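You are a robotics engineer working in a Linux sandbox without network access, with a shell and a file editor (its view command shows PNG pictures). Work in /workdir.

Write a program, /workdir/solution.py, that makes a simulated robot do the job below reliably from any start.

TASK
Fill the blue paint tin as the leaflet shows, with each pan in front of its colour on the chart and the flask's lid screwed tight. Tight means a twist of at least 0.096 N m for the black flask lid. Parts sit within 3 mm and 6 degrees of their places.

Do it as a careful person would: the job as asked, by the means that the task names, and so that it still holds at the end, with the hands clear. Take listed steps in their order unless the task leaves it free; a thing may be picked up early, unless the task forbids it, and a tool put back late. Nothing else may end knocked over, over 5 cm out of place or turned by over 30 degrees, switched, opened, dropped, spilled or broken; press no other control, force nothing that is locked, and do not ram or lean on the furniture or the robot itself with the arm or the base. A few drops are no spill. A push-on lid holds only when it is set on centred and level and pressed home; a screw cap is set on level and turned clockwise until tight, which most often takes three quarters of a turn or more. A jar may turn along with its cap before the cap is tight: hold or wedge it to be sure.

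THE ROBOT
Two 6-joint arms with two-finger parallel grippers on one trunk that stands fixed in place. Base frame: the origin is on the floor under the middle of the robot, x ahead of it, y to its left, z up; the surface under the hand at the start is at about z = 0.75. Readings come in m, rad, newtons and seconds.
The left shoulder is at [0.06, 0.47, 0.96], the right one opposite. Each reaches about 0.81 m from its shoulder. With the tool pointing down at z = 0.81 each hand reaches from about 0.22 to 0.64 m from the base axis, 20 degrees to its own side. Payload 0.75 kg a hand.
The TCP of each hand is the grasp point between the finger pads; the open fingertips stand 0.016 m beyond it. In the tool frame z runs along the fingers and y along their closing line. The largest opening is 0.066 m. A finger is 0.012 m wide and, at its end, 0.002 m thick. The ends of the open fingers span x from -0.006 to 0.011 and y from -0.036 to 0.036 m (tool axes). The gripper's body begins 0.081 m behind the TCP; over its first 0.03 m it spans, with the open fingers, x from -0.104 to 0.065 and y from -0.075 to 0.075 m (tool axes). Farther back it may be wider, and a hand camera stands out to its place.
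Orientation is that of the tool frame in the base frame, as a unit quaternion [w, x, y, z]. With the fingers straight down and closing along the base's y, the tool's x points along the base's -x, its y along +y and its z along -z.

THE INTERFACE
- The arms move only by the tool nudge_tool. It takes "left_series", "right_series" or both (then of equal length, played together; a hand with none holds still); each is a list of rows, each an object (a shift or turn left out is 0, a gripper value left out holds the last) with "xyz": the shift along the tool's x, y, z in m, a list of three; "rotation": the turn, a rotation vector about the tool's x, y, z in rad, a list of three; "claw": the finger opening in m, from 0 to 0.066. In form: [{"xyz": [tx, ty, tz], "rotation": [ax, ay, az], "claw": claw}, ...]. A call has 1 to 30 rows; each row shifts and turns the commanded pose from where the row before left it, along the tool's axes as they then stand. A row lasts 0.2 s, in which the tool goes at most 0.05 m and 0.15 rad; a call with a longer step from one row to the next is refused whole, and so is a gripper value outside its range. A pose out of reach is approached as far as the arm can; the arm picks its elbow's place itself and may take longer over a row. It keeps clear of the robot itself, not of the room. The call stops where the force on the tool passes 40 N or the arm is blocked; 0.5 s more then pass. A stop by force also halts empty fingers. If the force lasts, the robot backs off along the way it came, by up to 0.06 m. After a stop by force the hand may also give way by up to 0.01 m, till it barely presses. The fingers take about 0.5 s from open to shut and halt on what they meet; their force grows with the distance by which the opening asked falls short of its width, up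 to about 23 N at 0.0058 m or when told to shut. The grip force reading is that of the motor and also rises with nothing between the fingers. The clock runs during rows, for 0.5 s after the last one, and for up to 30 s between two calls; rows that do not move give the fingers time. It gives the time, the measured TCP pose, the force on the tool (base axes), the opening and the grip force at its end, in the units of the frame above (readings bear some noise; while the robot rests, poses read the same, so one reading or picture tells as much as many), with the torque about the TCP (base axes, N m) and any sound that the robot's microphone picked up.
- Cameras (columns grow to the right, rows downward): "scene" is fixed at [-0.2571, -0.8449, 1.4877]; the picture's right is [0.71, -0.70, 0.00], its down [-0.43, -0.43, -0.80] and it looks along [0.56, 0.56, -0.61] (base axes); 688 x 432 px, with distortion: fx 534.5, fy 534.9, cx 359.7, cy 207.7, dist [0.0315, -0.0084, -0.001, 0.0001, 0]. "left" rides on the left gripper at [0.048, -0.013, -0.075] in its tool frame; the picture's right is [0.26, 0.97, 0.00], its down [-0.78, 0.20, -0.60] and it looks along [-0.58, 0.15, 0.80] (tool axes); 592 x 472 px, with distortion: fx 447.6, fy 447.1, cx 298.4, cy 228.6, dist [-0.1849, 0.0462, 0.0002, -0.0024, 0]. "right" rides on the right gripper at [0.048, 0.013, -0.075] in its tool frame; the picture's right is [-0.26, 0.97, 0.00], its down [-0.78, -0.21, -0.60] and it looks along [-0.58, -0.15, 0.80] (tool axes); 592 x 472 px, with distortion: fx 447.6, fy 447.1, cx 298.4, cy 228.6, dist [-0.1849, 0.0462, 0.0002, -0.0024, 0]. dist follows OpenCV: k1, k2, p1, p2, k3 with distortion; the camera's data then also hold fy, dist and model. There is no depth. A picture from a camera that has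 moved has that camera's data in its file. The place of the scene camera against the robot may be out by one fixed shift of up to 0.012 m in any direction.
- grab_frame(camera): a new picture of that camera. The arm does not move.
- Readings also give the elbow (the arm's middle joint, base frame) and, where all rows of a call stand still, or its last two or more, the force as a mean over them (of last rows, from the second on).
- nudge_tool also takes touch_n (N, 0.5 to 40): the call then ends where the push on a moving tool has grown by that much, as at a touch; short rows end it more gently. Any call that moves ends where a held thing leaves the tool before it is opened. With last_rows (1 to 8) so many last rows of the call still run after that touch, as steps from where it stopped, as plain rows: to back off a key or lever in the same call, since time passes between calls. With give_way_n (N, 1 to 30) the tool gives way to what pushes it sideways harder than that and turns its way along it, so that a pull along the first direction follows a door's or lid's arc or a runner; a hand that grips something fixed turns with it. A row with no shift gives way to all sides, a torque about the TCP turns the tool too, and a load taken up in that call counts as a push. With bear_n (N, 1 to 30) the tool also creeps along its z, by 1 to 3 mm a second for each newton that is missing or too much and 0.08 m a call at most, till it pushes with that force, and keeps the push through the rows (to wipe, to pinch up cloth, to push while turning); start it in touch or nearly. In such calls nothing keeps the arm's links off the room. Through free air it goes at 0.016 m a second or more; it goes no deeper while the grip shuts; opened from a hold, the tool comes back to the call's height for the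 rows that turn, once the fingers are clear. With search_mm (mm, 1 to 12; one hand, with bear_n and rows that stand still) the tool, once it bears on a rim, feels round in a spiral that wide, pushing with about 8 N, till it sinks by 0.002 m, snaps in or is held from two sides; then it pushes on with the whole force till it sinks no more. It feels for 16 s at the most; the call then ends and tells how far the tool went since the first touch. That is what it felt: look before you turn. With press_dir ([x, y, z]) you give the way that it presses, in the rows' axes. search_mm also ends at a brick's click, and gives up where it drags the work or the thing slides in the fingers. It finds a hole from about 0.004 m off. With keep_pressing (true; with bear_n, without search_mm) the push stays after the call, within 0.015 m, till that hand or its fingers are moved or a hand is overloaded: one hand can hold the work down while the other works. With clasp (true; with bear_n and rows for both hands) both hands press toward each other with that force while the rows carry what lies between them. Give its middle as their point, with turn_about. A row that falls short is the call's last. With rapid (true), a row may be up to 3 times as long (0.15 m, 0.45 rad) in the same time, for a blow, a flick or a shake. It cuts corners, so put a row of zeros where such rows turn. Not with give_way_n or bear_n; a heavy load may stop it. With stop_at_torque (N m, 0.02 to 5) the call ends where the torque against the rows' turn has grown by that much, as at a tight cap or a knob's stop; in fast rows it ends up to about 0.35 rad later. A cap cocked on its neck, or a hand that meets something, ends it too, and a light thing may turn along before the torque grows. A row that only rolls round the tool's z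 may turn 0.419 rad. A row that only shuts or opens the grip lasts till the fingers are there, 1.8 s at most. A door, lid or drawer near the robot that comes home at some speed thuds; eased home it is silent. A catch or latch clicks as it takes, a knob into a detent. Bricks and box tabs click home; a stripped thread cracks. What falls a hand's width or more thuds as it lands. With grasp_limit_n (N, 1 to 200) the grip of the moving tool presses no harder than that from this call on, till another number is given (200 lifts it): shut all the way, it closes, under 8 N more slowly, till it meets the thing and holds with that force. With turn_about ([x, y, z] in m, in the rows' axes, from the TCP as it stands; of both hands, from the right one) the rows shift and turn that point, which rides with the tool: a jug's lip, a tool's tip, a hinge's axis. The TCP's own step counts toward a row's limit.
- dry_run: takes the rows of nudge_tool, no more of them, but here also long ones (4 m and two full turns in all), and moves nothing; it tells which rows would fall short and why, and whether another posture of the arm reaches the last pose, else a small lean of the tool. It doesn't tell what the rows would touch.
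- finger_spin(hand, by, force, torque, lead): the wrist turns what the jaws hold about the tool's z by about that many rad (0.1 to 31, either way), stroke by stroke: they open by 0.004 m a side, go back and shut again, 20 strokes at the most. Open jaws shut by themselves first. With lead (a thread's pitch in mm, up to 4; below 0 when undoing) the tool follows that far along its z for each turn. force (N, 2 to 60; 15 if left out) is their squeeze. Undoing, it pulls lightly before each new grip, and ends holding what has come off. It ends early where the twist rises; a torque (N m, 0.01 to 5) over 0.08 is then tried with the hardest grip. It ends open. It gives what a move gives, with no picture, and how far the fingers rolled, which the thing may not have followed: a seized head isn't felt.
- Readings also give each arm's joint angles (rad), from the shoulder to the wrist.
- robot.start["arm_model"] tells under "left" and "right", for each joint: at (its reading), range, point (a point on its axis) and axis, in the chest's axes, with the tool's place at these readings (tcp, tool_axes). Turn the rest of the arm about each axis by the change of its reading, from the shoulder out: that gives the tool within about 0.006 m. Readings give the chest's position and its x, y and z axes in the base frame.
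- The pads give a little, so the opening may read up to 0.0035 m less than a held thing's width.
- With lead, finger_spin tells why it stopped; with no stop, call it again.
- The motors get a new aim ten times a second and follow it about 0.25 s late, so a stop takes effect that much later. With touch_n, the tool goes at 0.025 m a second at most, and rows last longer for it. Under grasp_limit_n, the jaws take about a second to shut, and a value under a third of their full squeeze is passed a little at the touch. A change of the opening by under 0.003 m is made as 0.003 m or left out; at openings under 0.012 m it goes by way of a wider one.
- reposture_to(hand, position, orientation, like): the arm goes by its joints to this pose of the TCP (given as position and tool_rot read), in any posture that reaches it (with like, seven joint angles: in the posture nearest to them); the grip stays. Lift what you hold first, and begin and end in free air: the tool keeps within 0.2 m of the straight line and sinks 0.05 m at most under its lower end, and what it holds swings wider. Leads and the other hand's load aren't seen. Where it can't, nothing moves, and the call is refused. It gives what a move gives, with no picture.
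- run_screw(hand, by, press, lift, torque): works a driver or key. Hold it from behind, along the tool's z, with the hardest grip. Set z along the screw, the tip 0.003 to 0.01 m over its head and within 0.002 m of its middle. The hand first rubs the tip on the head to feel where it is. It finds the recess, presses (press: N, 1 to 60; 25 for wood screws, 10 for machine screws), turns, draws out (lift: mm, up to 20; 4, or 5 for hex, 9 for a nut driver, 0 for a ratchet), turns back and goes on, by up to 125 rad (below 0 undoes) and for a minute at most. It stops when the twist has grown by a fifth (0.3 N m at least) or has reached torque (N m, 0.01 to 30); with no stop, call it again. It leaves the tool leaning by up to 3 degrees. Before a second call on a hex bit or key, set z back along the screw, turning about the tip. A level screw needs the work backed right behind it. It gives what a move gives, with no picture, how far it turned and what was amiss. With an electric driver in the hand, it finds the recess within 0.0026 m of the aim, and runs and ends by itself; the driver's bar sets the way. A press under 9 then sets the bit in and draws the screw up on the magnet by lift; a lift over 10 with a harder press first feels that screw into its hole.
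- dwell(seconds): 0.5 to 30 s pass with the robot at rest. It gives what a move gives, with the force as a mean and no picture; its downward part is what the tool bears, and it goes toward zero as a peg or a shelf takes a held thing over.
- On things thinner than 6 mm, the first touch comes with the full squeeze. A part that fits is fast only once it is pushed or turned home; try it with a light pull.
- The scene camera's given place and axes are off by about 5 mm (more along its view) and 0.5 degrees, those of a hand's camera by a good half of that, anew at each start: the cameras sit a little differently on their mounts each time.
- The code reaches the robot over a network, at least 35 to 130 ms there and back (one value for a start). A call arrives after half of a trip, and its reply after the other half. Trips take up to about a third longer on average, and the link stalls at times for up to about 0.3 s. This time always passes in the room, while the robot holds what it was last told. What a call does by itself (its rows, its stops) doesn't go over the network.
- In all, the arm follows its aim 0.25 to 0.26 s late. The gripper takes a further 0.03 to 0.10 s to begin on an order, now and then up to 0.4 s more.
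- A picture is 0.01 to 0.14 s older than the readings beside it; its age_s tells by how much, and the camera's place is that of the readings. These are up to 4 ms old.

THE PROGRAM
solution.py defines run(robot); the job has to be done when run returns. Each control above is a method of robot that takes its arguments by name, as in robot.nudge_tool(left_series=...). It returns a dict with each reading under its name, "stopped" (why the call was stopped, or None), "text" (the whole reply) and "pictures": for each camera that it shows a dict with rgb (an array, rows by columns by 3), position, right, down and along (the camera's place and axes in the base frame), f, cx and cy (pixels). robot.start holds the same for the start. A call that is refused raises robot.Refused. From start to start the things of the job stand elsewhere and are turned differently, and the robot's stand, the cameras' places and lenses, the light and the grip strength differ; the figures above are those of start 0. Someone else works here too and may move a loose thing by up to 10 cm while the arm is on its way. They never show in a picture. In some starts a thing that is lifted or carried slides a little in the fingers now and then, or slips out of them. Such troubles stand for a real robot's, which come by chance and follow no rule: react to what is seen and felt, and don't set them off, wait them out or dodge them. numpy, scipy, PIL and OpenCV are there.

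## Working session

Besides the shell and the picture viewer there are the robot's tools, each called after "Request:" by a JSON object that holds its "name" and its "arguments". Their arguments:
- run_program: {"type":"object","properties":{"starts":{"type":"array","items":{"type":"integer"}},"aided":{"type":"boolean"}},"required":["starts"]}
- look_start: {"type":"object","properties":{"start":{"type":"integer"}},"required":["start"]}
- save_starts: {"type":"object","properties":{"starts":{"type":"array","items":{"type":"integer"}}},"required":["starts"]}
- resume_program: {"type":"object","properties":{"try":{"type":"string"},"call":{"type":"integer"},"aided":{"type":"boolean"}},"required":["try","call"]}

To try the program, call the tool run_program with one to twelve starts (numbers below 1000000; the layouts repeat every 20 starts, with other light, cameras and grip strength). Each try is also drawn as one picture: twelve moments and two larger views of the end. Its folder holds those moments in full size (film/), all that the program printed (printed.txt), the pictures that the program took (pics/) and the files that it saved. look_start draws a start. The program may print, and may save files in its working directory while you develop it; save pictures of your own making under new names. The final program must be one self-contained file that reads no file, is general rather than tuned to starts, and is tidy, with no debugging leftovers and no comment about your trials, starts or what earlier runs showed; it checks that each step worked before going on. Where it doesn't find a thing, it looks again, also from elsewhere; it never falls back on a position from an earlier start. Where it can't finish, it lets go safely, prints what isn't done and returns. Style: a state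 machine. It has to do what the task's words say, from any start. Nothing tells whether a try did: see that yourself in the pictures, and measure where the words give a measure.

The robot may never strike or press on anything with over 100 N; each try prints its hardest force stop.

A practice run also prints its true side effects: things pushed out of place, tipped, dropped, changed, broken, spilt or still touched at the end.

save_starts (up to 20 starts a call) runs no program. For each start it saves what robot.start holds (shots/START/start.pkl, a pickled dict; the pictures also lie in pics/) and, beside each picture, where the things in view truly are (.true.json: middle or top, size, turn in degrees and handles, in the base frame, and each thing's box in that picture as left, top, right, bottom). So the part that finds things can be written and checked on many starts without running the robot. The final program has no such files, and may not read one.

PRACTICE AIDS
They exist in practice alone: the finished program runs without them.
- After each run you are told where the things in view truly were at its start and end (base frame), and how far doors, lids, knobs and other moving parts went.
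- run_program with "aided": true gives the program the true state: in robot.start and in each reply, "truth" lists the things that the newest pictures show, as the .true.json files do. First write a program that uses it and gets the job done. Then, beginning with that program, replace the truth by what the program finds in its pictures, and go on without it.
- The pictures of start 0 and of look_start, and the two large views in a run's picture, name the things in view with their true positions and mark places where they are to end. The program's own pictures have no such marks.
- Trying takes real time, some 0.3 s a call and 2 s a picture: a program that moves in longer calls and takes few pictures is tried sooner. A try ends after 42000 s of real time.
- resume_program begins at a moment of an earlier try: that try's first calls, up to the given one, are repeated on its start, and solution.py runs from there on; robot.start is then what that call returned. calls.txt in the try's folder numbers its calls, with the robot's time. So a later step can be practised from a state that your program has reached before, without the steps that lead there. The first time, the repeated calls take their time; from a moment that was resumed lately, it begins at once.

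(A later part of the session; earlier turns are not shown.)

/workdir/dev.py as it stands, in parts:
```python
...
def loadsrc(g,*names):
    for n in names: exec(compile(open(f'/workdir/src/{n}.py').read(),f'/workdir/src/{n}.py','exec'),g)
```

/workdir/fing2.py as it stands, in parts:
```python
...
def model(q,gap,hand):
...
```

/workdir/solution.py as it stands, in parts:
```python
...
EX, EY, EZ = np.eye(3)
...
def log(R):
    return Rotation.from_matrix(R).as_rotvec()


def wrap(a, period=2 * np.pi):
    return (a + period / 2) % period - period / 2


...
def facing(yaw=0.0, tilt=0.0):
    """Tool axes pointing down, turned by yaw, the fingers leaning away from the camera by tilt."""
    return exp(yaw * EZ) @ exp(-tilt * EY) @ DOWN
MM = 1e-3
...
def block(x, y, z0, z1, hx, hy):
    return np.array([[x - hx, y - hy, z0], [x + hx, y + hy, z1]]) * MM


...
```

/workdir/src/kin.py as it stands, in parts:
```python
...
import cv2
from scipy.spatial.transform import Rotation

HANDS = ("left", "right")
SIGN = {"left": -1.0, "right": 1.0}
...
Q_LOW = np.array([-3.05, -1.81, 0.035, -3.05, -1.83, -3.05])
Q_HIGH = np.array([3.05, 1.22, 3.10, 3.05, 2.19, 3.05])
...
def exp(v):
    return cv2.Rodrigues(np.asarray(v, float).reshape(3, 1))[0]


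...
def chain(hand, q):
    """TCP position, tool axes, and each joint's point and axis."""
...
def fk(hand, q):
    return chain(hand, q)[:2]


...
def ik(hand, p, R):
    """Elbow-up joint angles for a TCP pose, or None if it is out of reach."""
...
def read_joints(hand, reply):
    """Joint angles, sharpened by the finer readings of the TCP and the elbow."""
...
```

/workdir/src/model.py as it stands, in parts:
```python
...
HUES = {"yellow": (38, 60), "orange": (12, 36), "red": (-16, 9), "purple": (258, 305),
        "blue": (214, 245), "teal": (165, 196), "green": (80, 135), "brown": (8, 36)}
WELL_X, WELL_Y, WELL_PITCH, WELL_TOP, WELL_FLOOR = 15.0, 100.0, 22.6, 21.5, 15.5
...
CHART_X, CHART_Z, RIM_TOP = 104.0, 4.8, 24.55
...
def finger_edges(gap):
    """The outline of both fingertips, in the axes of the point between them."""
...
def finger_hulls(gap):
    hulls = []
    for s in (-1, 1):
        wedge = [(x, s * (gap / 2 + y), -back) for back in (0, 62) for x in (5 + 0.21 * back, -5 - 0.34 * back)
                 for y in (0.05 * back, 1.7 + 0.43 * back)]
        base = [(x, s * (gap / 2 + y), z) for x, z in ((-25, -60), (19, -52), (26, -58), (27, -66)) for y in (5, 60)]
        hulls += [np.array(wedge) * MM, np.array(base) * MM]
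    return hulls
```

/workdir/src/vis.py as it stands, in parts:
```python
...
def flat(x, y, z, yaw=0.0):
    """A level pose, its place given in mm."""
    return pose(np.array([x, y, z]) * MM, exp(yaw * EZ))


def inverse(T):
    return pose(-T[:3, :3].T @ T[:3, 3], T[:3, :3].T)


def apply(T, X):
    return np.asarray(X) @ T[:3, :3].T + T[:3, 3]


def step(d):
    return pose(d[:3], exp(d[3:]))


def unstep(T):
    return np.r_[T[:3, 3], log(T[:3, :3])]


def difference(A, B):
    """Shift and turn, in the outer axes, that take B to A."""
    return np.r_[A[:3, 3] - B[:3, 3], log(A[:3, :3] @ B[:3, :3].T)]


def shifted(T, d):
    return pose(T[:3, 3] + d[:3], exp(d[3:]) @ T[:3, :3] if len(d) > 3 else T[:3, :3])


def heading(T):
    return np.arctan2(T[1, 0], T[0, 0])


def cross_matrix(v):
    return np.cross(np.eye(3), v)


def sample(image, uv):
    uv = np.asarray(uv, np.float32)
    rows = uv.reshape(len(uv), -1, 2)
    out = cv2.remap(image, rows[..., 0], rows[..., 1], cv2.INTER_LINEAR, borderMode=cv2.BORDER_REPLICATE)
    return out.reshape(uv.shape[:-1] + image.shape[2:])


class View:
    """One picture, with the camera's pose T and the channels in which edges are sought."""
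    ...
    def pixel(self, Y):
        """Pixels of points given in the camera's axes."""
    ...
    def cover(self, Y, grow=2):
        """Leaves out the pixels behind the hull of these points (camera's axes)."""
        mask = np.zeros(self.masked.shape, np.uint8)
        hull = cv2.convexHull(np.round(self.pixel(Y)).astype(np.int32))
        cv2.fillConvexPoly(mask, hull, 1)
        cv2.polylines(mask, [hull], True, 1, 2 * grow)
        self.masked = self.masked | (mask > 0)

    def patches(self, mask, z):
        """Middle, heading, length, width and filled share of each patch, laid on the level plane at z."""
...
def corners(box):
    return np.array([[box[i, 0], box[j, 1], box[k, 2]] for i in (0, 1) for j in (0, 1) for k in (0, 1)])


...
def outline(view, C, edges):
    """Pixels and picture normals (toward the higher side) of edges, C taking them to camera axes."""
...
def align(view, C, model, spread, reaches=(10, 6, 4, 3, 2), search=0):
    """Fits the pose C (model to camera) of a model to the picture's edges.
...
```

View /workdir/v/a.png

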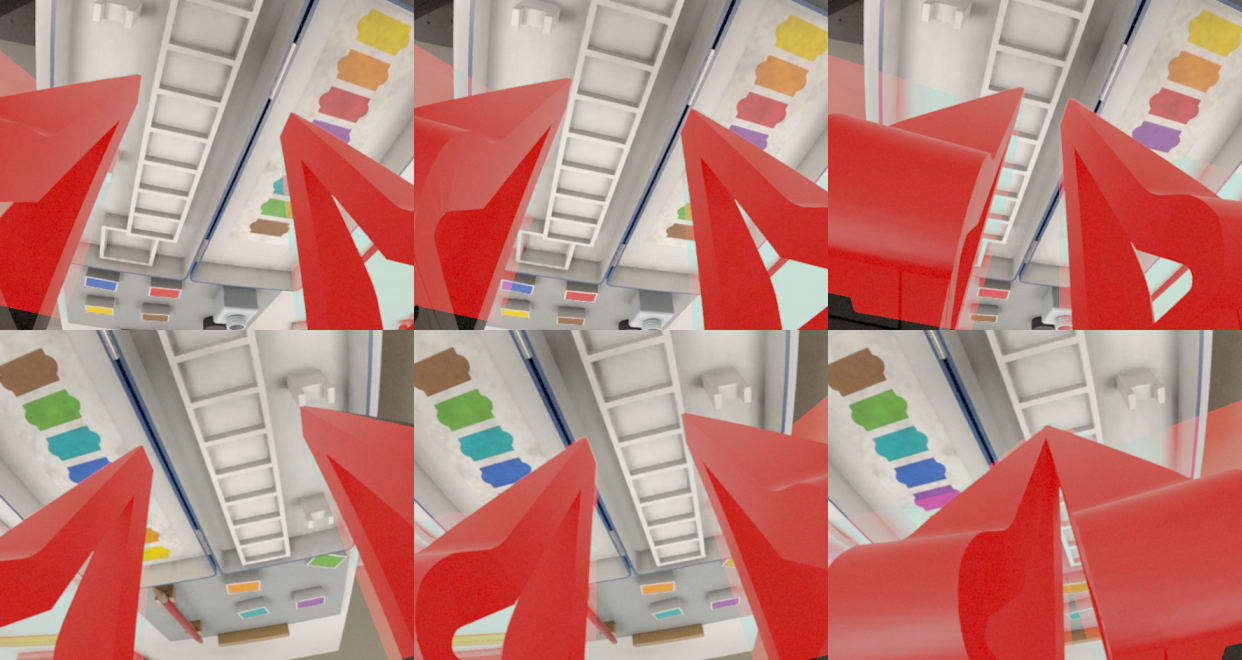

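```bash
cd /workdir; python3 - <<'E'
s=open('src/model.py').read()
s=s.replace("for y in (0.05 * back, 1.7 + 0.43 * back)]","for y in (0.07 * back, 1.7 + 0.43 * back)]").replace("for back in (0, 62)","for back in (0, 72)")
s=s.replace("((-25, -60), (19, -52), (26, -58), (27, -66)) for y in (5, 60)","((-20, -75), (15, -54), (22, -60), (23, -66)) for y in (6, 60)")
open('src/model.py','w').write(s)
E
cat > src/arm.py <<'E'


TIP = flat(4.33, 0, 15.2)
STIFFNESS = np.array([40.0, 160.0, 170.0, 30.0, 35.0, 17.0])
WIDEST = 66.0


def tip_pose(hand, q):
    return pose(*fk(hand, q)) @ TIP


def tip_joints(hand, T):
    T = T @ inverse(TIP)
    return ik(hand, T[:3, 3], T[:3, :3])


def tip_jacobian(hand, q):
    p, R, points, axes = chain(hand, q)
    return np.vstack([np.cross(axes, p + R @ TIP[:3, 3] - points).T, axes.T])


class Skew:
    """How far the fingertips truly lie from their reading: a Gaussian process over the joint angles."""

    RIGID = np.array([0.012, 0.012, 0.012, 0.01, 0.01, 0.03]) ** 2

    def __init__(self, hand):
        self.hand, self.samples = hand, []
        self.inverse, self.weights = np.zeros((0, 0)), np.zeros(0)

    def features(self, q):
        A = np.eye(6)
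        A[:3, 3:] = -cross_matrix(tip_pose(self.hand, q)[:3, 3] - [0.35, 0.0, 0.76])
        return q, tip_jacobian(self.hand, q), A

    def kernel(self, a, others):
        """Covariance between the error at one posture and those at others, side by side."""
        q, J, A = (np.array(column) for column in list(zip(*others))[:3])
        d2 = (q - a[0]) ** 2
        k = 0.02 ** 2 + 0.005 ** 2 * np.exp(-d2 / 2 / 0.2 ** 2) \
            + 0.006 ** 2 * np.exp(-d2.sum(1, keepdims=True) / 2 / 0.7 ** 2)
        K = np.einsum("aj,nj,nbj->anb", a[1], k, J) + np.einsum("aj,j,nbj->anb", a[2], self.RIGID, A)
        return K.reshape(6, -1)

    def learn(self, q, error, covariance):
        noise = covariance + np.diag([0.15 * MM] * 3 + [0.001] * 3) ** 2
        self.samples.append(self.features(q) + (error, noise))
        if len(self.samples) > 40:
            Q = np.array([s[0] for s in self.samples])
            apart = np.linalg.norm(Q[:, None] - Q[None], axis=2) + 9 * np.tri(len(Q))
            del self.samples[int(apart.min(1).argmin())]
        K = np.vstack([self.kernel(s, self.samples) for s in self.samples]) + block_diag(*(s[4] for s in self.samples))
        self.inverse = np.linalg.inv(K)
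        self.weights = self.inverse @ np.concatenate([s[3] for s in self.samples])

    def mean(self, q):
        return self.kernel(self.features(q), self.samples) @ self.weights if self.samples else np.zeros(6)

    def covariance(self, q):
        here = self.features(q)
        k = self.kernel(here, self.samples) if self.samples else np.zeros((6, 0))
        return self.kernel(here, [here]) - k @ self.inverse @ k.T


class Play:
    """Where each soft joint rests against its command: sag - way * friction, tracked by a Kalman filter."""

    def __init__(self):
        self.state = np.array([[0.5, 4.5], [10.5, 13.5], [-6.5, 9.0], [2.0, 2.0], [6.0, 3.0], [0.0, 5.0]]) * 1e-3
        self.P = np.array([np.diag([0.004, 0.3 * w]) ** 2 for w in self.state[:, 1]])

    def lag(self, way):
        return self.state[:, 0] - way * self.state[:, 1]

    def learn(self, lag, way, travel):
        for j in range(6):
            self.P[j] += np.diag([0.4e-3 ** 2 + 0.008 ** 2 * travel, 0.15e-3 ** 2 + 0.002 ** 2 * travel])
            if abs(way[j]) >= 1:
                h = np.array([1.0, -way[j]])
                gain = self.P[j] @ h / (h @ self.P[j] @ h + 0.9e-3 ** 2)
                self.state[j] += gain * (lag[j] - h @ self.state[j])
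                self.P[j] -= np.outer(gain, h @ self.P[j])
        self.state[:, 1] = np.clip(self.state[:, 1], 0.0005, 0.03)


class Arm:
    """One arm. Its poses are those of the point between the fingertips, as they truly are."""

    def __init__(self, robot, hand):
        self.robot, self.hand = robot, hand
        self.skew, self.play = Skew(hand), Play()
        self.take(robot.start)
        self.command = pose(*fk(hand, self.q))
        self.mount = inverse(tip_pose(hand, self.q)) @ View(robot.start["pictures"][hand]).T
        self.side = -SIGN[hand]

    def take(self, reply):
        self.reply = reply
        self.q = read_joints(self.hand, reply)
        self.gap = reply[self.hand + "_finger_gap"] / MM
        self.squeeze = reply[self.hand + "_grip_force"]

    def pose(self):
        return shifted(tip_pose(self.hand, self.q), self.skew.mean(self.q))

    def joints(self, T):
        """The joint readings at which the fingertips lie at T, or None."""
        q = tip_joints(self.hand, shifted(T, -self.skew.mean(self.q)))
        q = tip_joints(self.hand, T) if q is None else q
        for _ in range(2):
            if q is not None:
                q = tip_joints(self.hand, shifted(T, -self.skew.mean(q)))
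        return q

    def reaches(self, T, bend=0.62):
        q = self.joints(T)
        return q is not None and q[2] > bend and bool(np.all((q > Q_LOW + 0.1) & (q < Q_HIGH - 0.1)))

    def send(self, aims, claw=None, rest=0, **options):
        """Commands these joint angles, one row each (more where a step is long)."""
        poses = []
        for q in aims:
            start, goal = poses[-1] if poses else self.command, pose(*fk(self.hand, q))
            d = difference(goal, start)
            n = int(max(np.linalg.norm(d[:3]) / 0.045, np.linalg.norm(d[3:]) / 0.14)) + 1
            poses += [shifted(start, d * (i + 1) / n) for i in range(n)]
        poses += [None] * rest
        while poses:
            rows = []
            for T in poses[:30]:
                d = np.zeros(6) if T is None else np.round(unstep(inverse(self.command) @ T), 4)
                self.command = self.command @ step(d)
                rows.append({"xyz": d[:3].tolist(), "rotation": d[3:].tolist()})
                if claw is not None:
                    rows[-1]["claw"] = round(min(claw, WIDEST) * MM, 4)
            del poses[:30]
            self.take(self.robot.nudge_tool(**{self.hand + "_series": rows}, **options))
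            if self.reply["stopped"]:
                self.command = pose(*fk(self.hand, self.q - self.play.lag(0)))
                self.play.P[:, 0, 0] += 0.01 ** 2
                return False
        return True

    def path(self, goal, pace):
        """Joint angles along the straight way to the goal; the wrist rolls the way its range allows."""
        start, end = self.pose(), self.joints(goal)
        if end is None:
            raise Trouble("out of reach")
        roll = SIGN[self.hand] * (end[5] - self.q[5])
        d = difference(goal @ flat(0, 0, 0, -roll), start)
        n = int(max(np.linalg.norm(d[:3]) / (pace * MM), np.linalg.norm(difference(goal, start)[3:]) / 0.11,
                    abs(roll) / 0.13)) + 1
        between = (self.joints(shifted(start, d * i / n) @ flat(0, 0, 0, roll * i / n)) for i in range(1, n))
        return [q for q in between if q is not None] + [end]

    def move(self, goal, pace=25, force=None, rest=1, **options):
        """Goes straight to the goal, pace mm a row, with each joint's play taken up beforehand.

        With a force (base axes, N) the joints are also bent so far that the fingertips press with it there.
        """
        path = np.array([self.q] + self.path(goal, pace))
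        if force is not None:
            bend = tip_jacobian(self.hand, path[-1])[:3].T @ force / STIFFNESS
            path = np.vstack([path, path[-1] + np.outer([0.25, 0.5, 0.75, 1], bend)])
        ways = np.clip(np.diff(path, axis=0) * (len(path) - 1) / 0.8e-3, -1, 1)
        aims = path - [self.play.lag(way) for way in np.vstack([ways[:1], ways])]
        done = self.send(aims, rest=rest, **options)
        if done and force is None:
            self.play.learn(self.q - aims[-1], ways[-1], np.linalg.norm(path[-1, :5] - path[0, :5]))
        return done

    def settle(self, goal, within=1.0, tries=4, **options):
        """Moves until the readings put the fingertips within so many mm of the goal."""
        for _ in range(tries):
            if not self.move(goal, **options):
                return False
            d = difference(goal, self.pose())
            if np.linalg.norm(d[:3]) < within * MM and np.linalg.norm(d[3:]) < within * 0.012:
                break
        return True

    def grip(self, gap, **options):
        """Sets the fingers' opening in mm, with the joints amid their play so that they keep still."""
        self.send([self.q - self.play.lag(0)], rest=1)
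        return self.send([], claw=gap, rest=3, **options)

    def picture(self):
        view = View(self.robot.grab_frame(camera=self.hand)["pictures"][self.hand])
        view.T = self.pose() @ self.mount
        return view

    def hide_fingers(self, view):
        for hull in finger_hulls(self.gap):
            view.cover(apply(inverse(self.mount), hull))

    def find_mount(self, view):
        """Finds the camera's true place on the gripper from the outline of the fingertips."""
        edges, C = finger_edges(self.gap), inverse(self.mount)
        dark = cv2.GaussianBlur(np.minimum(view.hsv[..., 2], 0.45), (0, 0), 1.5)
        shifts = np.stack(np.meshgrid(*[np.arange(-10, 11) * MM] * 3), -1).reshape(-1, 3)
        n = outline(view, C, edges[::2])[1]
        uv = view.pixel(apply(C, edges[None, ::2, :3] + shifts[:, None]))
        score = np.tanh((sample(dark, uv + 4 * n) - sample(dark, uv - 4 * n)) / 0.15).sum(1)
        fit = align(view, C @ pose(shifts[score.argmax()]), lambda eye: edges, [0.003] * 3 + [0.004] * 3, (6, 4, 3, 2))
        if fit.share > 0.8:
            self.mount = inverse(fit.C)
            view.T = self.pose() @ self.mount
        return fit.share > 0.8


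class Trouble(Exception):
    """A step did not go as planned."""
E
sed -i 's/^from scipy.spatial.transform import Rotation/from scipy.linalg import block_diag\nfrom scipy.spatial.transform import Rotation/' src/kin.py
cat > src/find.py <<'E'


BOARD_GUESS = 756.0


def tinted(view, colour):
    low, high = HUES[colour]
    return ((view.hsv[..., 0] - low) % 360 < high - low) & (view.hsv[..., 1] > 0.22) & (view.hsv[..., 2] > 0.12) \
        & ~view.masked


def chart_guesses(view):
    """Poses of the tin that put its chart on a row of evenly spaced colour patches, the likeliest first."""
    spots = [(middle, k) for k, colour in enumerate(HUES) if colour != "brown"
             for middle, _, length, width, _ in view.patches(tinted(view, colour), (BOARD_GUESS + CHART_Z) * MM)
             if 24 < length < 42 and 12 < width < 24]
    if len(spots) < 3:
        return []
    middles, kinds = np.array([s[0] for s in spots]), np.array([s[1] for s in spots])
    guesses = []
    for i, j in zip(*np.nonzero(abs(np.linalg.norm(middles[:, None] - middles, axis=2) - WELL_PITCH) < 4)):
        pitch = middles[j] - middles[i]
        for _ in range(2):
            place = np.round((middles - middles[i]) @ pitch / (pitch @ pitch))
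            row = (np.linalg.norm(middles - middles[i] - np.outer(place, pitch), axis=1) < 5) & (abs(place) < 8)
            pitch, origin = np.polyfit(place[row], middles[row], 1) if row.sum() > 2 else (pitch, middles[i])
        for first in range(int(-place[row].min()), int(8 - place[row].max()) if row.sum() > 2 else 0):
            k = first + place[row]
            yaw = np.arctan2(pitch[0], -pitch[1])
            T = flat(*middles[row].mean(0), BOARD_GUESS, yaw) @ flat(-CHART_X, k.mean() * WELL_PITCH - WELL_Y, 0)
            if all(np.linalg.norm(unstep(inverse(T) @ other)) > 0.012 for _, other in guesses):
                guesses.append((row.sum() + np.sum(kinds[row] == k) + np.cos(yaw), T))
    return [T for _, T in sorted(guesses, key=lambda g: -g[0])]


def about_eye(C, covariance):
    """Restates the covariance of a pose C, given in its model's axes, in the camera's axes."""
    A = block_diag(C[:3, :3], C[:3, :3])
    A[:3, 3:] = cross_matrix(C[:3, 3]) @ C[:3, :3]
    return A @ covariance @ A.T


def find_tin(view):
    """The tin's pose in the camera's axes, with no earlier knowledge of it."""
    for T in chart_guesses(view)[:6]:
        fit = align(view, inverse(view.T) @ T, tin_model, [0.015] * 3 + [0.06] * 3, (16, 12, 8, 6, 4, 3, 2))
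        if fit.share > 0.6 and fit.count > 150:
            return fit
    return None
E
cat > t2.py <<'E'
from dev import *
import time
loadsrc(globals(),'kin','vis','model','arm','find')
class R: pass
for s in range(20):
    rb=R();rb.start=pickle.load(open(f'shots/{s}/start.pkl','rb'))
    tr=None
    for f in glob.glob(f'shots/{s}/pics/*.true.json'):
        for t in json.load(open(f))['things']:
            if t['name']=='blue paint tin': tr=t['centre']
    for h in HANDS:
        a=Arm(rb,h);v=View(rb.start['pictures'][h]);t0=time.time();ok=a.find_mount(v);t1=time.time();a.hide_fingers(v)
        g=chart_guesses(v);f=find_tin(v)
        print(s,h,ok,len(g),None if f is None else (round(f.share,2),f.count,unstep(v.T@f.C).round(3)-np.r_[tr[:2],.756,0,0,0]),round(t1-t0,2),round(time.time()-t1,2))
E
python3 t2.py
```

```text
0 left True 2 (0.99, 752, array([-0.005,  0.013, -0.001,  0.013,  0.036,  0.034])) 0.06 0.13
0 right True 12 None 0.04 0.35
1 left True 0 None 0.04 0.06
1 right True 0 None 0.04 0.06
2 left True 8 (0.98, 594, array([-0.005,  0.016, -0.004,  0.036,  0.035, -0.017])) 0.04 0.14
2 right True 0 None 0.04 0.06
3 left True 10 None 0.04 0.35
3 right True 0 None 0.04 0.06
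4 left True 2 (0.99, 649, array([0.003, 0.005, 0.002, 0.001, 0.001, 0.041])) 0.04 0.13
4 right True 0 None 0.04 0.05
5 left True 2 (1.0, 653, array([-0.015, -0.009, -0.003, -0.027,  0.044,  0.006])) 0.04 0.12
5 right True 0 None 0.03 0.06
6 left True 0 None 0.04 0.06
6 right True 0 None 0.04 0.06
7 left True 2 (0.99, 385, array([ 0.004,  0.016, -0.004,  0.033,  0.005,  0.014])) 0.04 0.11
7 right True 0 None 0.04 0.06
8 left True 2 (1.0, 198, array([ 0.025,  0.023, -0.009,  0.075, -0.022,  0.119])) 0.04 0.11
8 right True 0 None 0.04 0.06
9 left True 2 (0.99, 170, array([ 0.014, -0.009, -0.001, -0.018, -0.048,  0.009])) 0.04 0.11
9 right True 0 None 0.04 0.06
10 left True 12 (0.97, 609, array([-0.014, -0.021,  0.002, -0.017, -0.008, -0.151])) 0.04 0.15
10 right True 12 None 0.04 0.33
11 left True 0 None 0.04 0.06
11 right True 8 None 0.03 0.33
12 left True 10 (0.98, 460, array([-0.002, -0.005,  0.002, -0.01 , -0.013, -0.039])) 0.04 0.14
12 right True 12 (0.98, 416, array([ 0.001,  0.016,  0.009,  0.04 ,  0.001, -0.042])) 0.04 0.13
13 left True 2 (0.99, 325, array([ 0.005,  0.013, -0.003,  0.032, -0.012, -0.035])) 0.04 0.1
13 right True 10 None 0.04 0.32
14 left True 0 None 0.04 0.06
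14 right True 0 None 0.04 0.06
15 left True 0 None 0.03 0.06
15 right True 0 None 0.04 0.05
16 left True 10 None 0.04 0.36
16 right True 0 None 0.04 0.05
17 left True 10 (0.99, 458, array([-0.007,  0.018, -0.005,  0.026,  0.061,  0.063])) 0.03 0.14
17 right True 0 None 0.04 0.06
18 left True 12 None 0.04 0.34
18 right True 0 None 0.05 0.06
19 left True 12 None 0.04 0.33
19 right True 0 None 0.04 0.06
```

```bash
cd /workdir; python3 - <<'E'
s=open('src/arm.py').read()
a=s.index('class Skew:');b=s.index('class Play:')
s=s[:a]+'''class Skew:
    """Takes joint readings to true fingertip poses in the tin's axes.

    The anchor is the tin's place in the base frame; what remains is a Gaussian process over the joint angles.
    """

    ANCHOR_SPREAD = np.array([0.03, 0.03, 0.015, 0.004, 0.004, 0.1]) ** 2

    def __init__(self, hand):
        self.hand = hand
        self.reset(flat(0, 0, BOARD_GUESS))

    def reset(self, anchor):
        self.anchor, self.samples, self.seen = anchor, [], []
        self.inverse, self.weights = np.zeros((0, 0)), np.zeros(0)

    def read(self, q):
        return inverse(self.anchor) @ tip_pose(self.hand, q)

    def features(self, q):
        A = np.eye(6)
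        A[:3, 3:] = -cross_matrix(self.read(q)[:3, 3])
        R = self.anchor[:3, :3].T
        return q, block_diag(R, R) @ tip_jacobian(self.hand, q), A

    def kernel(self, a, others):
        """Covariance between the error at one posture and those at others, side by side."""
        q, J, A = (np.array(column) for column in zip(*others))
        d2 = (q - a[0]) ** 2
        k = 0.03 ** 2 + 0.005 ** 2 * np.exp(-d2 / 2 / 0.2 ** 2) \\
            + 0.006 ** 2 * np.exp(-d2.sum(1, keepdims=True) / 2 / 0.7 ** 2)
        K = np.einsum("aj,nj,nbj->anb", a[1], k, J) + np.einsum("aj,j,nbj->anb", a[2], self.ANCHOR_SPREAD, A)
        return K.reshape(6, -1)

    def learn(self, q, T, covariance):
        self.samples.append((q, T, covariance + np.diag([0.15 * MM] * 3 + [0.001] * 3) ** 2))
        if len(self.samples) > 40:
            Q = np.array([s[0] for s in self.samples])
            del self.samples[int((np.linalg.norm(Q[:, None] - Q, axis=2) + 9 * np.tri(len(Q))).min(1).argmin())]
        self.solve()
        if len(self.samples) < 12:
            w = self.ANCHOR_SPREAD * (np.hstack([s[2].T for s in self.seen]) @ self.weights)
            self.anchor = self.anchor @ inverse(step(w * [1, 1, 1, 0, 0, 1]))
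            self.solve()

    def solve(self):
        self.seen = [self.features(q) for q, _, _ in self.samples]
        K = np.vstack([self.kernel(s, self.seen) for s in self.seen]) + block_diag(*(s[2] for s in self.samples))
        self.inverse = np.linalg.inv(K)
        self.weights = self.inverse @ np.concatenate([difference(T, self.read(q)) for q, T, _ in self.samples])

    def mean(self, q):
        return self.kernel(self.features(q), self.seen) @ self.weights if self.seen else np.zeros(6)

    def covariance(self, q):
        here = self.features(q)
        k = self.kernel(here, self.seen) if self.seen else np.zeros((6, 0))
        return self.kernel(here, [here]) - k @ self.inverse @ k.T

    def pose(self, q):
        return shifted(self.read(q), self.mean(q))

    def joints(self, T, near):
        """The joint readings at which the fingertips lie at T, or None."""
        q = tip_joints(self.hand, self.anchor @ T)
        q = near if q is None else q
        for _ in range(3):
            if q is not None:
                q = tip_joints(self.hand, self.anchor @ shifted(T, -self.mean(q)))
        return q


'''+s[b:]
a=s.index('    def pose(self):\n        return shifted(tip_pose');b=s.index('    def reaches')
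s=s[:a]+'''    def pose(self):
        return self.skew.pose(self.q)

    def joints(self, T):
        return self.skew.joints(T, self.q)

'''+s[b:]
s=s.replace("WIDEST = 66.0","WIDEST = 66.0\nBOARD_GUESS = 756.0")
s=s.replace("bend = tip_jacobian(self.hand, path[-1])[:3].T @ force / STIFFNESS","bend = self.skew.features(path[-1])[1][:3].T @ force / STIFFNESS").replace("With a force (base axes, N)","With a force (N)")
open('src/arm.py','w').write(s)
s=open('src/find.py').read()
s=s.replace("BOARD_GUESS = 756.0\n\n\n","").replace("(BOARD_GUESS + CHART_Z) * MM","CHART_Z * MM").replace("BOARD_GUESS, yaw","0, yaw")
a=s.index('def about_eye');b=s.index('def find_tin')
s=s[:a]+s[b:]
s=s.replace("[0.015] * 3 + [0.06] * 3","[0.02] * 3 + [0.07] * 3")
s+='''

def track_tin(arm, view):
    """Corrects the arm's and the camera's pose by the tin's edges, where enough of them are in view."""
    B = np.eye(6)
    B[:3, 3:] = cross_matrix(arm.pose()[:3, 3])
    doubt = arm.skew.covariance(arm.q) * 4 + np.diag([0.7 * MM] * 3 + [0.004] * 3) ** 2
    blur = 450 * np.sqrt(np.trace(doubt[:3, :3]) / 0.15 ** 2 + np.trace(doubt[3:, 3:])) / 2
    fit = None
    if arm.skew.samples:
        fit = align(view, inverse(view.T), tin_model, B @ doubt @ B.T, search=int(min(blur + 8, 50)) * (blur > 7))
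    if fit is None or fit.share < 0.55:
        fit = find_tin(view)
        if fit is not None and not arm.skew.samples:
            place = arm.skew.anchor @ view.T @ fit.C
            arm.skew.reset(pose(place[:3, 3], exp(heading(place) * EZ)))
    if fit is None or fit.count < 40:
        return None
    T = inverse(fit.C) @ inverse(arm.mount)
    B[:3, 3:] = -cross_matrix(T[:3, 3])
    arm.skew.learn(arm.q, T, B @ fit.covariance @ B.T * 2)
    view.T = arm.pose() @ arm.mount
    return fit


def find_pan(view, colour, z=0.0):
    """Poses of the upright pans of this colour in the picture."""
    found = []
    for middle, yaw, length, width, _ in view.patches(tinted(view, colour), (z + PAN_TOP) * MM):
        if not (16 < length < 36 and 9 < width < 22):
            continue
        for turn in (0, np.pi / 2)[:1 + (length < 22)]:
            C = inverse(view.T) @ flat(*middle, z, yaw + turn)
            fit = align(view, C, pan_model, [0.006, 0.006, 0.003, 0.02, 0.02, 0.2], (8, 5, 3, 2, 2))
            if fit.share > 0.7 and fit.count > 50:
                found.append((fit.share, view.T @ fit.C))
    return found
'''
open('src/find.py','w').write(s)
E
cat > src/exp5.py <<'E'


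import pickle
np.set_printoptions(precision=2,suppress=True,linewidth=200)
LOG=[]
_send=Arm.send
def send(self,aims,**k):
    q0=self.q.copy();ok=_send(self,aims,**k)
    LOG.append(dict(h=self.hand,q0=q0,q=self.q.copy(),aims=np.array(aims),r={a:b for a,b in self.reply.items() if a!='pictures'},k=k,play=self.play.state.copy()))
    if self.reply['stopped'] or 'heard' in self.reply['text'] or 'sound' in self.reply['text']: print('   TEXT',self.reply['text'][:300])
    return ok
Arm.send=send
def fmt(T): 
    return np.r_[T[:3,3]/MM,np.degrees(log(T[:3,:3]))]
def look(arm,held=None):
    v=arm.picture();arm.hide_fingers(v);bare=v.masked
    if held is not None: v.cover(apply(inverse(arm.mount)@held,corners(block(0,0,0,13,15,9.5))),4)
    T0=arm.pose();f=track_tin(arm,v);v.masked=bare
    print('  look',None if f is None else (round(f.share,2),f.count),difference(arm.pose(),T0)*1000)
    LOG.append(dict(h=arm.hand,q=arm.q.copy(),fit=None if f is None else tuple(f),T=v.T,mount=arm.mount,gap=arm.gap))
    return v
def level(T): return pose(T[:3,3],exp(heading(T)*EZ))
def run(robot):
    try: go(robot)
    finally: pickle.dump(LOG,open('log.pkl','wb'))
def go(robot):
    arms={h:Arm(robot,h) for h in HANDS}
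    L,Rt=arms['left'],arms['right']
    for a in arms.values():
        v=View(robot.start['pictures'][a.hand]);print(a.find_mount(v))
    Rt.move(inverse(Rt.skew.anchor)@pose([0.2,-0.28,1.0],facing()))
    look(L);print(fmt(L.skew.anchor))
    L.move(pose(np.array([10,200,130])*MM,facing(-np.pi/2,-0.15)));v=look(L)
    pans={c:find_pan(v,c) for c in ('orange','purple','teal','green')}
    for c,p in pans.items(): print(c,[(s,fmt(T)) for s,T in p])
    for c,k,mode in (('orange',1,'plain'),('purple',3,'plain'),('teal',5,'search'),('green',6,'plain')):
        P=level(max(pans[c],key=lambda f:f[0])[1])
        if abs(wrap(heading(P)))>np.pi/2: P=P@flat(0,0,0,np.pi)
        G=pose(np.array([0,0,8])*MM,facing(-np.pi/2,0.0))
        L.move(shifted(P@G,[0,0,0.04]),claw=44)
        for dz in (0.008,0):
            v=look(L);f=find_pan(v,c);T=min(f,key=lambda f:np.linalg.norm(f[1][:3,3]-P[:3,3]));print(c,T[0],fmt(T[1]));T=level(T[1])
            P=T if abs(wrap(heading(T)-heading(P)))<np.pi/2 else T@flat(0,0,0,np.pi)
            L.settle(shifted(P@G,[0,0,dz]),pace=10);print('  settle',difference(L.pose(),shifted(P@G,[0,0,dz]))*1000)
        L.grip(0);print('gap',L.gap,L.squeeze,difference(L.pose(),P@G)*1000)
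        held=inverse(L.pose())@P
        L.move(shifted(P@G,[0,0,0.045]))
        W=flat(WELL_X,WELL_Y-k*WELL_PITCH,WELL_TOP)
        L.move(shifted(W,[0,0,0.023])@inverse(held))
        def see():
            nonlocal held
            v=look(L,held)
            f=align(v,inverse(L.mount)@held,pan_model,[.002,.003,.003,.15,.03,.03],search=16);h2=L.mount@f.C
            print('  held',round(f.share,2),f.count,fmt(G@h2),'pan in well',fmt(inverse(W)@L.pose()@h2),L.reply.get('left_ft_force'),L.gap);held=h2
        see();L.settle(shifted(W,[0,0,0.003])@inverse(held),0.7,pace=10);see()
        L.settle(shifted(W,[0,0,0.0015])@inverse(held),0.4);see()
        if mode=='plain':
            L.move(shifted(W,[0,0,-0.005])@inverse(held),pace=2);see()
            L.move(L.pose(),force=np.array([0,0,-8.]));see()
            L.move(L.pose(),force=np.array([0,0,-20.]));see()
        else:
            r=robot.nudge_tool(left_series=[{}]*3,bear_n=8,search_mm=3);print(r['text']);L.take(r);L.command=pose(*fk('left',L.q-L.play.lag(0)));see()
        L.grip(40);v=look(L);print('free',[(s,fmt(inverse(W)@T)) for s,T in find_pan(v,c,WELL_FLOOR)])
        L.move(shifted(L.pose(),[0,0,0.04]))
        print(L.play.state.T*1000)
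E
cat > build.sh <<'E'
#!/bin/bash
cd /workdir; out=""; for n in "$@"; do out="$out src/$n.py"; done; cat $out > solution.py; python3 -m py_compile solution.py && wc -l solution.py
E
chmod +x build.sh; ./build.sh kin vis model arm find exp5
```

```text
785 solution.py
```

Request:
{"name": "run_program", "arguments": {"starts": [2], "aided": true}}

```text
start 2: the program ran to its end; ended at 180 s after 137 calls; force stops 1, the hardest at 40 N; side effects: none; picture: runs/010_start2/film.png
truly, at the start (base frame, m): yellow paint pan middle [0.383, -0.175, 0.762], turned -85.0 degrees; orange paint pan middle [0.443, 0.215, 0.762], turned -97.0 degrees; red paint pan middle [0.443, -0.115, 0.762], turned -87.0 degrees; purple paint pan middle [0.383, 0.275, 0.762], turned -90.0 degrees; blue paint pan middle [0.383, -0.115, 0.762], turned -94.0 degrees; teal paint pan middle [0.443, 0.275, 0.762], turned -82.0 degrees; green paint pan middle [0.368, 0.197, 0.762], turned 58.0 degrees; brown paint pan middle [0.443, -0.175, 0.762], turned -84.0 degrees; red travel brush middle [0.517, 0.258, 0.77], turned -32.0 degrees; square water flask middle [0.517, -0.125, 0.774], turned -90.0 degrees; black flask lid middle [0.517, -0.195, 0.763], turned -90.0 degrees; blue paint tin middle [0.402, 0.05, 0.769], turned -90.0 degrees; paint parts board middle [0.455, 0.05, 0.761], turned -90.0 degrees; paint tin lid middle [0.506, 0.05, 0.762], turned to 180.0 degrees (shut 0.0, open 180.0); paint rag middle [0.683, 0.122, 0.759], its own corners [[0.762, 0.178, 0.754], [0.776, 0.094, 0.753], [0.624, 0.027, 0.753], [0.599, 0.191, 0.754]], 80% lying open
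truly, at the end (base frame, m): yellow paint pan middle [0.383, -0.176, 0.762], turned -85.0 degrees; orange paint pan middle [0.417, 0.127, 0.779], turned -91.0 degrees; red paint pan middle [0.443, -0.116, 0.762], turned -87.0 degrees; purple paint pan middle [0.416, 0.082, 0.779], turned -91.0 degrees; blue paint pan middle [0.383, -0.116, 0.762], turned -94.0 degrees; teal paint pan middle [0.415, 0.037, 0.779], turned -90.0 degrees; green paint pan middle [0.418, 0.012, 0.784], turned 89.0 degrees; brown paint pan middle [0.443, -0.176, 0.762], turned -84.0 degrees; red travel brush middle [0.517, 0.257, 0.77], turned -27.0 degrees; square water flask middle [0.517, -0.126, 0.774], turned -90.0 degrees; black flask lid middle [0.517, -0.196, 0.763], turned -90.0 degrees; blue paint tin middle [0.4, 0.05, 0.769], turned -91.0 degrees; paint parts board middle [0.455, 0.049, 0.761], turned -90.0 degrees; paint tin lid middle [0.504, 0.048, 0.762], turned to 180.0 degrees (shut 0.0, open 180.0); watercolour block middle [0.69, -0.065, 0.754], turned -90.0 degrees; paint rag middle [0.683, 0.122, 0.759], its own corners [[0.762, 0.178, 0.754], [0.776, 0.094, 0.753], [0.624, 0.027, 0.753], [0.599, 0.191, 0.754]], 80% lying open
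truly, parts that move: paint tin lid turns from 0 (shut) to 180 (open) degrees: 180 at the start, 180 to 180 on the way, 180 at the end
-0.0004, -0.0005]
chest position: [-0.0001, 0.0001, 0.96]
chest axes: [[1.0, 0.0, 0.0002], [0.0, 1.0, 0.0], [-0.0002, 0.0, 1.0]]
  look (0.92, 215) [-0.46  0.27 -0.29  0.76  1.08 -0.04]
  held 0.62 54 [-0.24 -0.46  0.76 -3.49  0.92 -0.25] pan in well [ 0.31 -0.25 -3.13 -1.8  -0.26 -0.12] [7.8, -8.6, 12.1] 28.9
  look (0.84, 262) [-0.05  0.17  0.07 -0.12  0.3   0.29]
free [(0.8207547169811321, array([  0.01,  -0.25,  -3.66,   0.26,   1.5 , 179.74]))]
[[ 0.84 29.53  3.53  0.2   2.73  1.16]
 [ 3.27 13.38 12.59  3.52  5.17  5.09]]
  look (0.86, 119) [-0.04 -0.35  1.08 -2.89 -0.66 14.48]
green 1.0 [-34.23 146.37   1.19   0.67   1.01 148.44]
  settle [-0.43  0.81 -1.26  3.17  3.13 -6.17]
  look None [0. 0. 0. 0. 0. 0.]
green 0.9152542372881356 [-33.87 146.63   0.8    0.06   0.33 148.46]
  settle [-0.19  0.02 -1.33  0.15  0.91 -4.6 ]
gap 28.9 32.6 [-0.44  0.35 -1.24  1.77  2.47 -4.67]
  look (0.91, 198) [ 1.    1.26 -1.36  3.13  2.55  9.52]
  held 0.28 24 [ 0.05 -2.62  2.96  2.4  -0.55  0.17] pan in well [-3.01 -1.78 22.86  2.77  0.2  -0.07] [-14.5, 18.1, 0.5] 28.9
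  look (0.84, 174) [ 1.78 -0.36  0.38 -2.85 -2.97  4.71]
  held 0.72 61 [-0.02 -1.16  0.92 -3.35 -0.26  0.19] pan in well [ 2.7   2.26  2.02 -5.93  0.16  0.34] [-2.8, 4.0, 0.3] 28.9
  look (0.86, 180) [ 2.18 -0.93  2.52 -4.37 -5.07  1.34]
  held 0.59 50 [-0.03 -1.13  1.06 -3.53 -0.25  0.11] pan in well [ 1.98 -0.14  3.92 -0.33 -0.    0.12] [4.8, -3.8, -2.9] 28.9
  look (0.87, 171) [-0.22 -0.24  0.19  0.15 -0.01  0.63]
  held 0.65 55 [-0.   -1.22  1.09 -3.82 -0.39  0.08] pan in well [ 1.78  0.2   1.39 -0.49 -0.6   0.12] [-10.1, 15.7, 5.5] 28.9
  look (0.87, 169) [-0.14 -0.1   0.06  0.33  0.2   0.53]
  held 0.6 51 [ 0.08 -1.72  1.73 -7.15 -0.95  0.02] pan in well [ 1.99 -0.73  0.83 -3.72 -1.28  0.04] [-5.4, 6.5, 18.0] 28.9
   TEXT t: 174.5
left_position: [0.4216, 0.0142, 0.8005]
left_tool_rot: [-0.04, 0.719, 0.694, 0.02]
left_ft_force: [12.5, -17.2, 0.4]
left_wrist_torque: [0.13, -0.03, 0.02]
left_finger_gap: 0.0289
left_grip_force: 33.1
left_joint angles: [0.911, 1.169, 0.0, 0.478, -0.031, 1.578, -0.695]
left_elbow: [0.2441,
  look (0.85, 158) [-0.28 -0.18  0.2   0.07 -0.05 -0.23]
  held 0.58 49 [-0.01 -2.75  3.29 -9.54 -0.1   0.27] pan in well [ 3.47 -3.25 -0.77 -6.74 -0.61  0.21] [12.5, -17.2, 0.4] 28.9
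  look (0.74, 188) [-0.28 -0.08  0.03  0.37  0.32 -0.13]
free [(0.75, array([ 3.66, -1.67,  1.45, -1.05,  0.42, -0.41]))]
[[ 6.74 14.32 30.19 -5.85 -7.41  9.08]
 [ 2.9  14.67  2.59  1.26  0.61  3.02]]
```

```bash
cd /workdir; cat runs/010_start2/printed.txt | cut -c1-220; ls runs/010_start2/pics | grep png | tr '\n' ' '
```

```text
True
True
  look (0.98, 599) [-406.68  -59.17   -2.33  -35.6   -36.04   17.36]
[410.84  51.46 765.27   0.     0.    -1.06]
  look (0.99, 758) [ 0.95  0.53  0.93 -7.01 -5.61  0.59]
orange [(1.0, array([ 40.19, 166.02,   3.46,   0.21,   0.87, 172.93]))]
purple [(1.0, array([-18.9 , 224.92,   1.92,  -0.09,   0.05,   0.  ]))]
teal [(1.0, array([ 39.91, 225.16,   4.3 ,  -0.35,   0.64,   8.01]))]
green [(1.0, array([-33.75, 147.91,   2.41,   0.21,   0.78, 147.3 ]))]
  look (0.97, 501) [-1.47  0.25  0.02 -0.74  1.96  4.58]
orange 1.0 [ 40.72 165.22   1.43   0.54   1.48 172.9 ]
  settle [-0.41 -0.06  0.02  4.91  3.51  0.6 ]
  look (1.0, 246) [-0.08  0.6   0.2   0.15 -0.46  0.6 ]
orange 0.9152542372881356 [ 40.85 165.35   1.06   0.01   0.56 173.04]
  settle [-0.28  0.42 -0.38  2.3   0.52  3.24]
gap 28.9 33.0 [ 0.31 -0.2  -0.27 -0.01 -2.41  3.23]
  look (0.99, 463) [-0.43  0.61 -0.67  3.27 -0.75 -0.08]
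  held 0.66 58 [-0.16  0.07 -0.06 -2.77  0.34 -0.15] pan in well [-3.25 -0.37 20.13 -2.25  0.34 -0.28] [-9.8, 9.7, 1.2] 28.9
  look (0.96, 362) [ 0.07  0.05  0.03  0.01 -1.04 -0.03]
  held 0.58 52 [-0.21 -0.06 -0.15 -3.11  0.59 -0.26] pan in well [ 0.38  0.54  3.   -0.21  0.02 -0.27] [-7.6, 8.7, 2.2] 28.9
  look (0.96, 373) [-0.12 -0.13  0.15  0.03 -0.37 -0.4 ]
  held 0.61 54 [-0.23 -0.06 -0.16 -3.08  0.67 -0.28] pan in well [ 1.16 -0.98  4.1  -0.32 -0.19 -0.06] [8.2, -8.4, -4.9] 28.9
  look (0.95, 347) [-0.09  0.04 -0.04 -0.13 -0.02  0.48]
  held 0.62 55 [-0.26 -0.05 -0.15 -3.1   0.72 -0.3 ] pan in well [ 0.14 -0.27  0.33 -0.08 -0.04 -0.19] [1.6, 0.3, 12.1] 28.9
  look (0.96, 341) [-0.1   0.12 -0.15  0.14  0.23  0.43]
  held 0.6 53 [-0.22  0.34  1.23 -4.1   0.66 -0.21] pan in well [-0.11  0.82 -1.99 -0.9  -0.04 -0.13] [2.6, 0.0, 17.4] 28.9
  look (0.96, 328) [-0.09 -0.02 -0.17  0.08 -0.03  0.19]
  held 0.4 36 [-0.19  2.24  3.28 -6.69  0.67 -0.23] pan in well [ 0.15  2.82 -2.63 -3.47 -0.03 -0.14] [-1.0, 2.5, 34.6] 28.9
  look (0.88, 383) [-0.01  0.03  0.12 -0.09 -0.11  0.23]
free []
[[-0.36  0.29  5.02  4.87 -0.71 -1.68]
 [ 3.96 16.08  9.62  1.63  4.73  4.72]]
  look (0.86, 313) [ 0.14  0.84  0.1  -0.82 -0.88 -0.24]
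purple 1.0 [-19.54 225.56   1.07  -0.75   0.21  -0.08]
  settle [ 0.68  0.36  0.37 -2.01 -0.35 -1.17]
  look (0.96, 91) [-0.14 -0.14 -0.17 -0.17 -0.08 -0.27]
purple 0.9576271186440678 [-19.37 225.89   0.64  -0.27  -0.     0.  ]
  settle [ 0.4  -0.4  -0.37  0.86 -3.85  0.77]
gap 28.9 33.3 [-0.68  0.11 -0.41  3.1   1.21  0.68]
  look (0.98, 334) [-0.93  0.52 -0.61  1.49  3.21  0.23]
  held 0.7 61 [-0.1  -0.57  0.23 -3.27  0.14 -0.11] pan in well [-1.5   0.82 18.38 -2.81  0.34  0.03] [-10.9, 11.4, 0.0] 28.9
  look (0.96, 302) [ 0.45 -0.29  0.64 -0.76 -1.14 -0.54]
  held 0.6 52 [-0.14 -0.63  0.17 -3.35  0.34 -0.21] pan in well [ 0.4  -0.87  1.86 -0.11  0.07 -0.18] [10.3, -9.9, -4.9] 28.9
  look (0.95, 298) [-0.   -0.02 -0.01  0.   -0.06 -0.24]
  held 0.6 52 [-0.14 -0.68  0.1  -3.45  0.32 -0.2 ] pan in well [-0.4   1.05  1.3   0.14  0.18  0.02] [-1.6, 2.7, -3.2] 28.9
  look (0.95, 290) [ 0.11  0.01  0.01 -0.26 -0.04 -0.25]
  held 0.66 57 [-0.15 -0.44  0.38 -3.    0.36 -0.22] pan in well [-0.25  0.04 -2.75  0.6  -0.13 -0.01] [-0.2, 1.3, 3.7] 28.9
  look (0.95, 290) [ 0.    0.07 -0.11 -0.03  0.2   0.11]
  held 0.59 51 [-0.14 -0.38  1.55 -5.25  0.32 -0.19] pan in well [-0.08  0.34 -2.32 -1.83  0.01  0.01] [-2.7, 4.3, 16.1] 28.9
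  look (0.94, 278) [ 0.06 -0.01 -0.07 -0.31  0.12  0.23]
  held 0.64 55 [-0.11 -0.1   3.54 -5.21  0.21 -0.19] pan in well [-0.19  0.34 -2.58 -1.96 -0.06 -0.04] [1.8, -1.7, 34.2] 28.9
  look (0.86, 350) [ 0.04  0.03  0.14 -0.2  -0.12  0.01]
free [(0.7796610169491526, array([ -0.09,  -0.08,  -3.66,  -0.03,   1.49, 179.67]))]
[[ -0.89  16.55 -13.3   -0.78   9.92  -6.69]
 [  4.14  13.84   5.91   2.16   2.61   3.8 ]]
  look (0.92, 321) [-0.34  0.02  0.69 -1.58 -1.06  0.23]
teal 1.0 [ 40.1  226.     1.22  -0.98   0.25   7.96]
  settle [-1.24 -0.12 -0.36  0.54  3.65  0.39]
  look (0.91, 88) [-0.03  0.02 -0.07 -0.24  0.48  0.38]
teal 0.9491525423728814 [ 40.1  226.23   0.7    0.12  -0.18   8.14]
  settle [ 0.23 -0.36 -0.01  0.67 -2.61 -1.8 ]
gap 28.9 32.7 [-0.32 -0.33 -0.03  1.34 -0.46  1.71]
  look (0.98, 251) [-0.18  0.41 -1.3   2.53  1.1  -0.79]
  held 0.29 25 [-0.07 -1.59  0.48  2.54  0.02 -0.17] pan in well [ 0.94 -1.65 23.41  3.3  -0.32  0.09] [-12.7, 15.6, 0.5] 28.9
  look (0.93, 224) [-0.05  0.22  0.2   0.54  0.36 -0.05]
  held 0.61 53 [-0.13 -0.69  0.15 -3.17  0.3  -0.21] pan in well [ 1.    2.48  3.18 -5.6   0.17  0.17] [-9.4, 13.2, 1.5] 28.9
  look (0.93, 229) [ 0.19 -0.26  0.31 -0.02 -0.91  0.  ]
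  held 0.6 52 [-0.13 -0.78  0.   -3.29  0.35 -0.24] pan in well [ 0.34 -0.4   1.3  -0.06 -0.04 -0.02] [11.1, -13.5, -1.6] 28.9
t: 132.4
left_position: [0.4221, 0.0379, 0.8002]
left_tool_rot: [-0.029, 0.713, 0.701, 0.017]
left_ft_force: [7.8, -8.6, 12.1]
left_mean force: [-0.97, 1.36, 10.07]
left_wrist_torque: [0.01, 0.3, 0.13]
left_finger_gap: 0.0289
left_grip_force: 33.3
left_joint angles: [0.883, 1.0, 0.0, 0.815, -0.03, 1.388, -0.698]
left_elbow: [0.241, 0.2499, 1.0721]
right_position: [0.2026, -0.2813, 1.0163]
right_tool_rot: [0.008, 0.0, 1.0, 0.01]
right_ft_force: [5.8, 4.2, 3.0]
right_mean force: [5.24, 3.88, 3.02]
right_wrist_torque: [-0.06, 0.11, 0.15]
right_finger_gap: 0.0659
right_grip_force: 0.1
right_joint angles: [0.925, -0.41, 0.0, 2.124, -0.002, 1.405, 0.925]
right_elbow: [0.0211, -0.5219, 1.259]
left joints allow a turn about the tool's z of: [2.269, -3.665]
the left tool went since the first touch: [0.0004, -0.0004, -0.0005]
chest position: [-0.0001, 0.0001, 0.96]
chest axes: [[1.0, 0.0, 0.0002], [0.0, 1.0, 0.0], [-0.0002, 0.0, 1.0]]
  look (0.92, 215) [-0.46  0.27 -0.29  0.76  1.08 -0.04]
  held 0.62 54 [-0.24 -0.46  0.76 -3.49  0.92 -0.25] pan in well [ 0.31 -0.25 -3.13 -1.8  -0.26 -0.12] [7.8, -8.6, 12.1] 28.9
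  look (0.84, 262) [-0.05  0.17  0.07 -0.12  0.3   0.29]
free [(0.8207547169811321, array([  0.01,  -0.25,  -3.66,   0.26,   1.5 , 179.74]))]
[[ 0.84 29.53  3.53  0.2   2.73  1.16]
 [ 3.27 13.38 12.59  3.52  5.17  5.09]]
  look (0.86, 119) [-0.04 -0.35  1.08 -2.89 -0.66 14.48]
green 1.0 [-34.23 146.37   1.19   0.67   1.01 148.44]
  settle [-0.43  0.81 -1.26  3.17  3.13 -6.17]
  look None [0. 0. 0. 0. 0. 0.]
green 0.9152542372881356 [-33.87 146.63   0.8    0.06   0.33 148.46]
  settle [-0.19  0.02 -1.33  0.15  0.91 -4.6 ]
gap 28.9 32.6 [-0.44  0.35 -1.24  1.77  2.47 -4.67]
  look (0.91, 198) [ 1.    1.26 -1.36  3.13  2.55  9.52]
  held 0.28 24 [ 0.05 -2.62  2.96  2.4  -0.55  0.17] pan in well [-3.01 -1.78 22.86  2.77  0.2  -0.07] [-14.5, 18.1, 0.5] 28.9
  look (0.84, 174) [ 1.78 -0.36  0.38 -2.85 -2.97  4.71]
  held 0.72 61 [-0.02 -1.16  0.92 -3.35 -0.26  0.19] pan in well [ 2.7   2.26  2.02 -5.93  0.16  0.34] [-2.8, 4.0, 0.3] 28.9
  look (0.86, 180) [ 2.18 -0.93  2.52 -4.37 -5.07  1.34]
  held 0.59 50 [-0.03 -1.13  1.06 -3.53 -0.25  0.11] pan in well [ 1.98 -0.14  3.92 -0.33 -0.    0.12] [4.8, -3.8, -2.9] 28.9
  look (0.87, 171) [-0.22 -0.24  0.19  0.15 -0.01  0.63]
  held 0.65 55 [-0.   -1.22  1.09 -3.82 -0.39  0.08] pan in well [ 1.78  0.2   1.39 -0.49 -0.6   0.12] [-10.1, 15.7, 5.5] 28.9
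  look (0.87, 169) [-0.14 -0.1   0.06  0.33  0.2   0.53]
  held 0.6 51 [ 0.08 -1.72  1.73 -7.15 -0.95  0.02] pan in well [ 1.99 -0.73  0.83 -3.72 -1.28  0.04] [-5.4, 6.5, 18.0] 28.9
   TEXT t: 174.5
left_position: [0.4216, 0.0142, 0.8005]
left_tool_rot: [-0.04, 0.719, 0.694, 0.02]
left_ft_force: [12.5, -17.2, 0.4]
left_wrist_torque: [0.13, -0.03, 0.02]
left_finger_gap: 0.0289
left_grip_force: 33.1
left_joint angles: [0.911, 1.169, 0.0, 0.478, -0.031, 1.578, -0.695]
left_elbow: [0.2441,
  look (0.85, 158) [-0.28 -0.18  0.2   0.07 -0.05 -0.23]
  held 0.58 49 [-0.01 -2.75  3.29 -9.54 -0.1   0.27] pan in well [ 3.47 -3.25 -0.77 -6.74 -0.61  0.21] [12.5, -17.2, 0.4] 28.9
  look (0.74, 188) [-0.28 -0.08  0.03  0.37  0.32 -0.13]
free [(0.75, array([ 3.66, -1.67,  1.45, -1.05,  0.42, -0.41]))]
[[ 6.74 14.32 30.19 -5.85 -7.41  9.08]
 [ 2.9  14.67  2.59  1.26  0.61  3.02]]
000_left.png 000_right.png 000_scene.png 002_left.png 005_left.png 007_left.png 013_left.png 023_left.png 026_left.png 033_left.png 035_left.png 037_left.png 040_left.png 043_left.png 047_left.png 051_left.png 062_left.png 068_left.png 074_left.png 077_left.png 079_left.png 081_left.png 085_left.png 089_left.png 095_left.png 103_left.png 109_left.png 114_left.png 117_left.png 120_left.png 123_left.png 129_left.png 139_left.png 145_left.png 151_left.png 153_left.png 155_left.png 157_left.png 161_left.png 
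```

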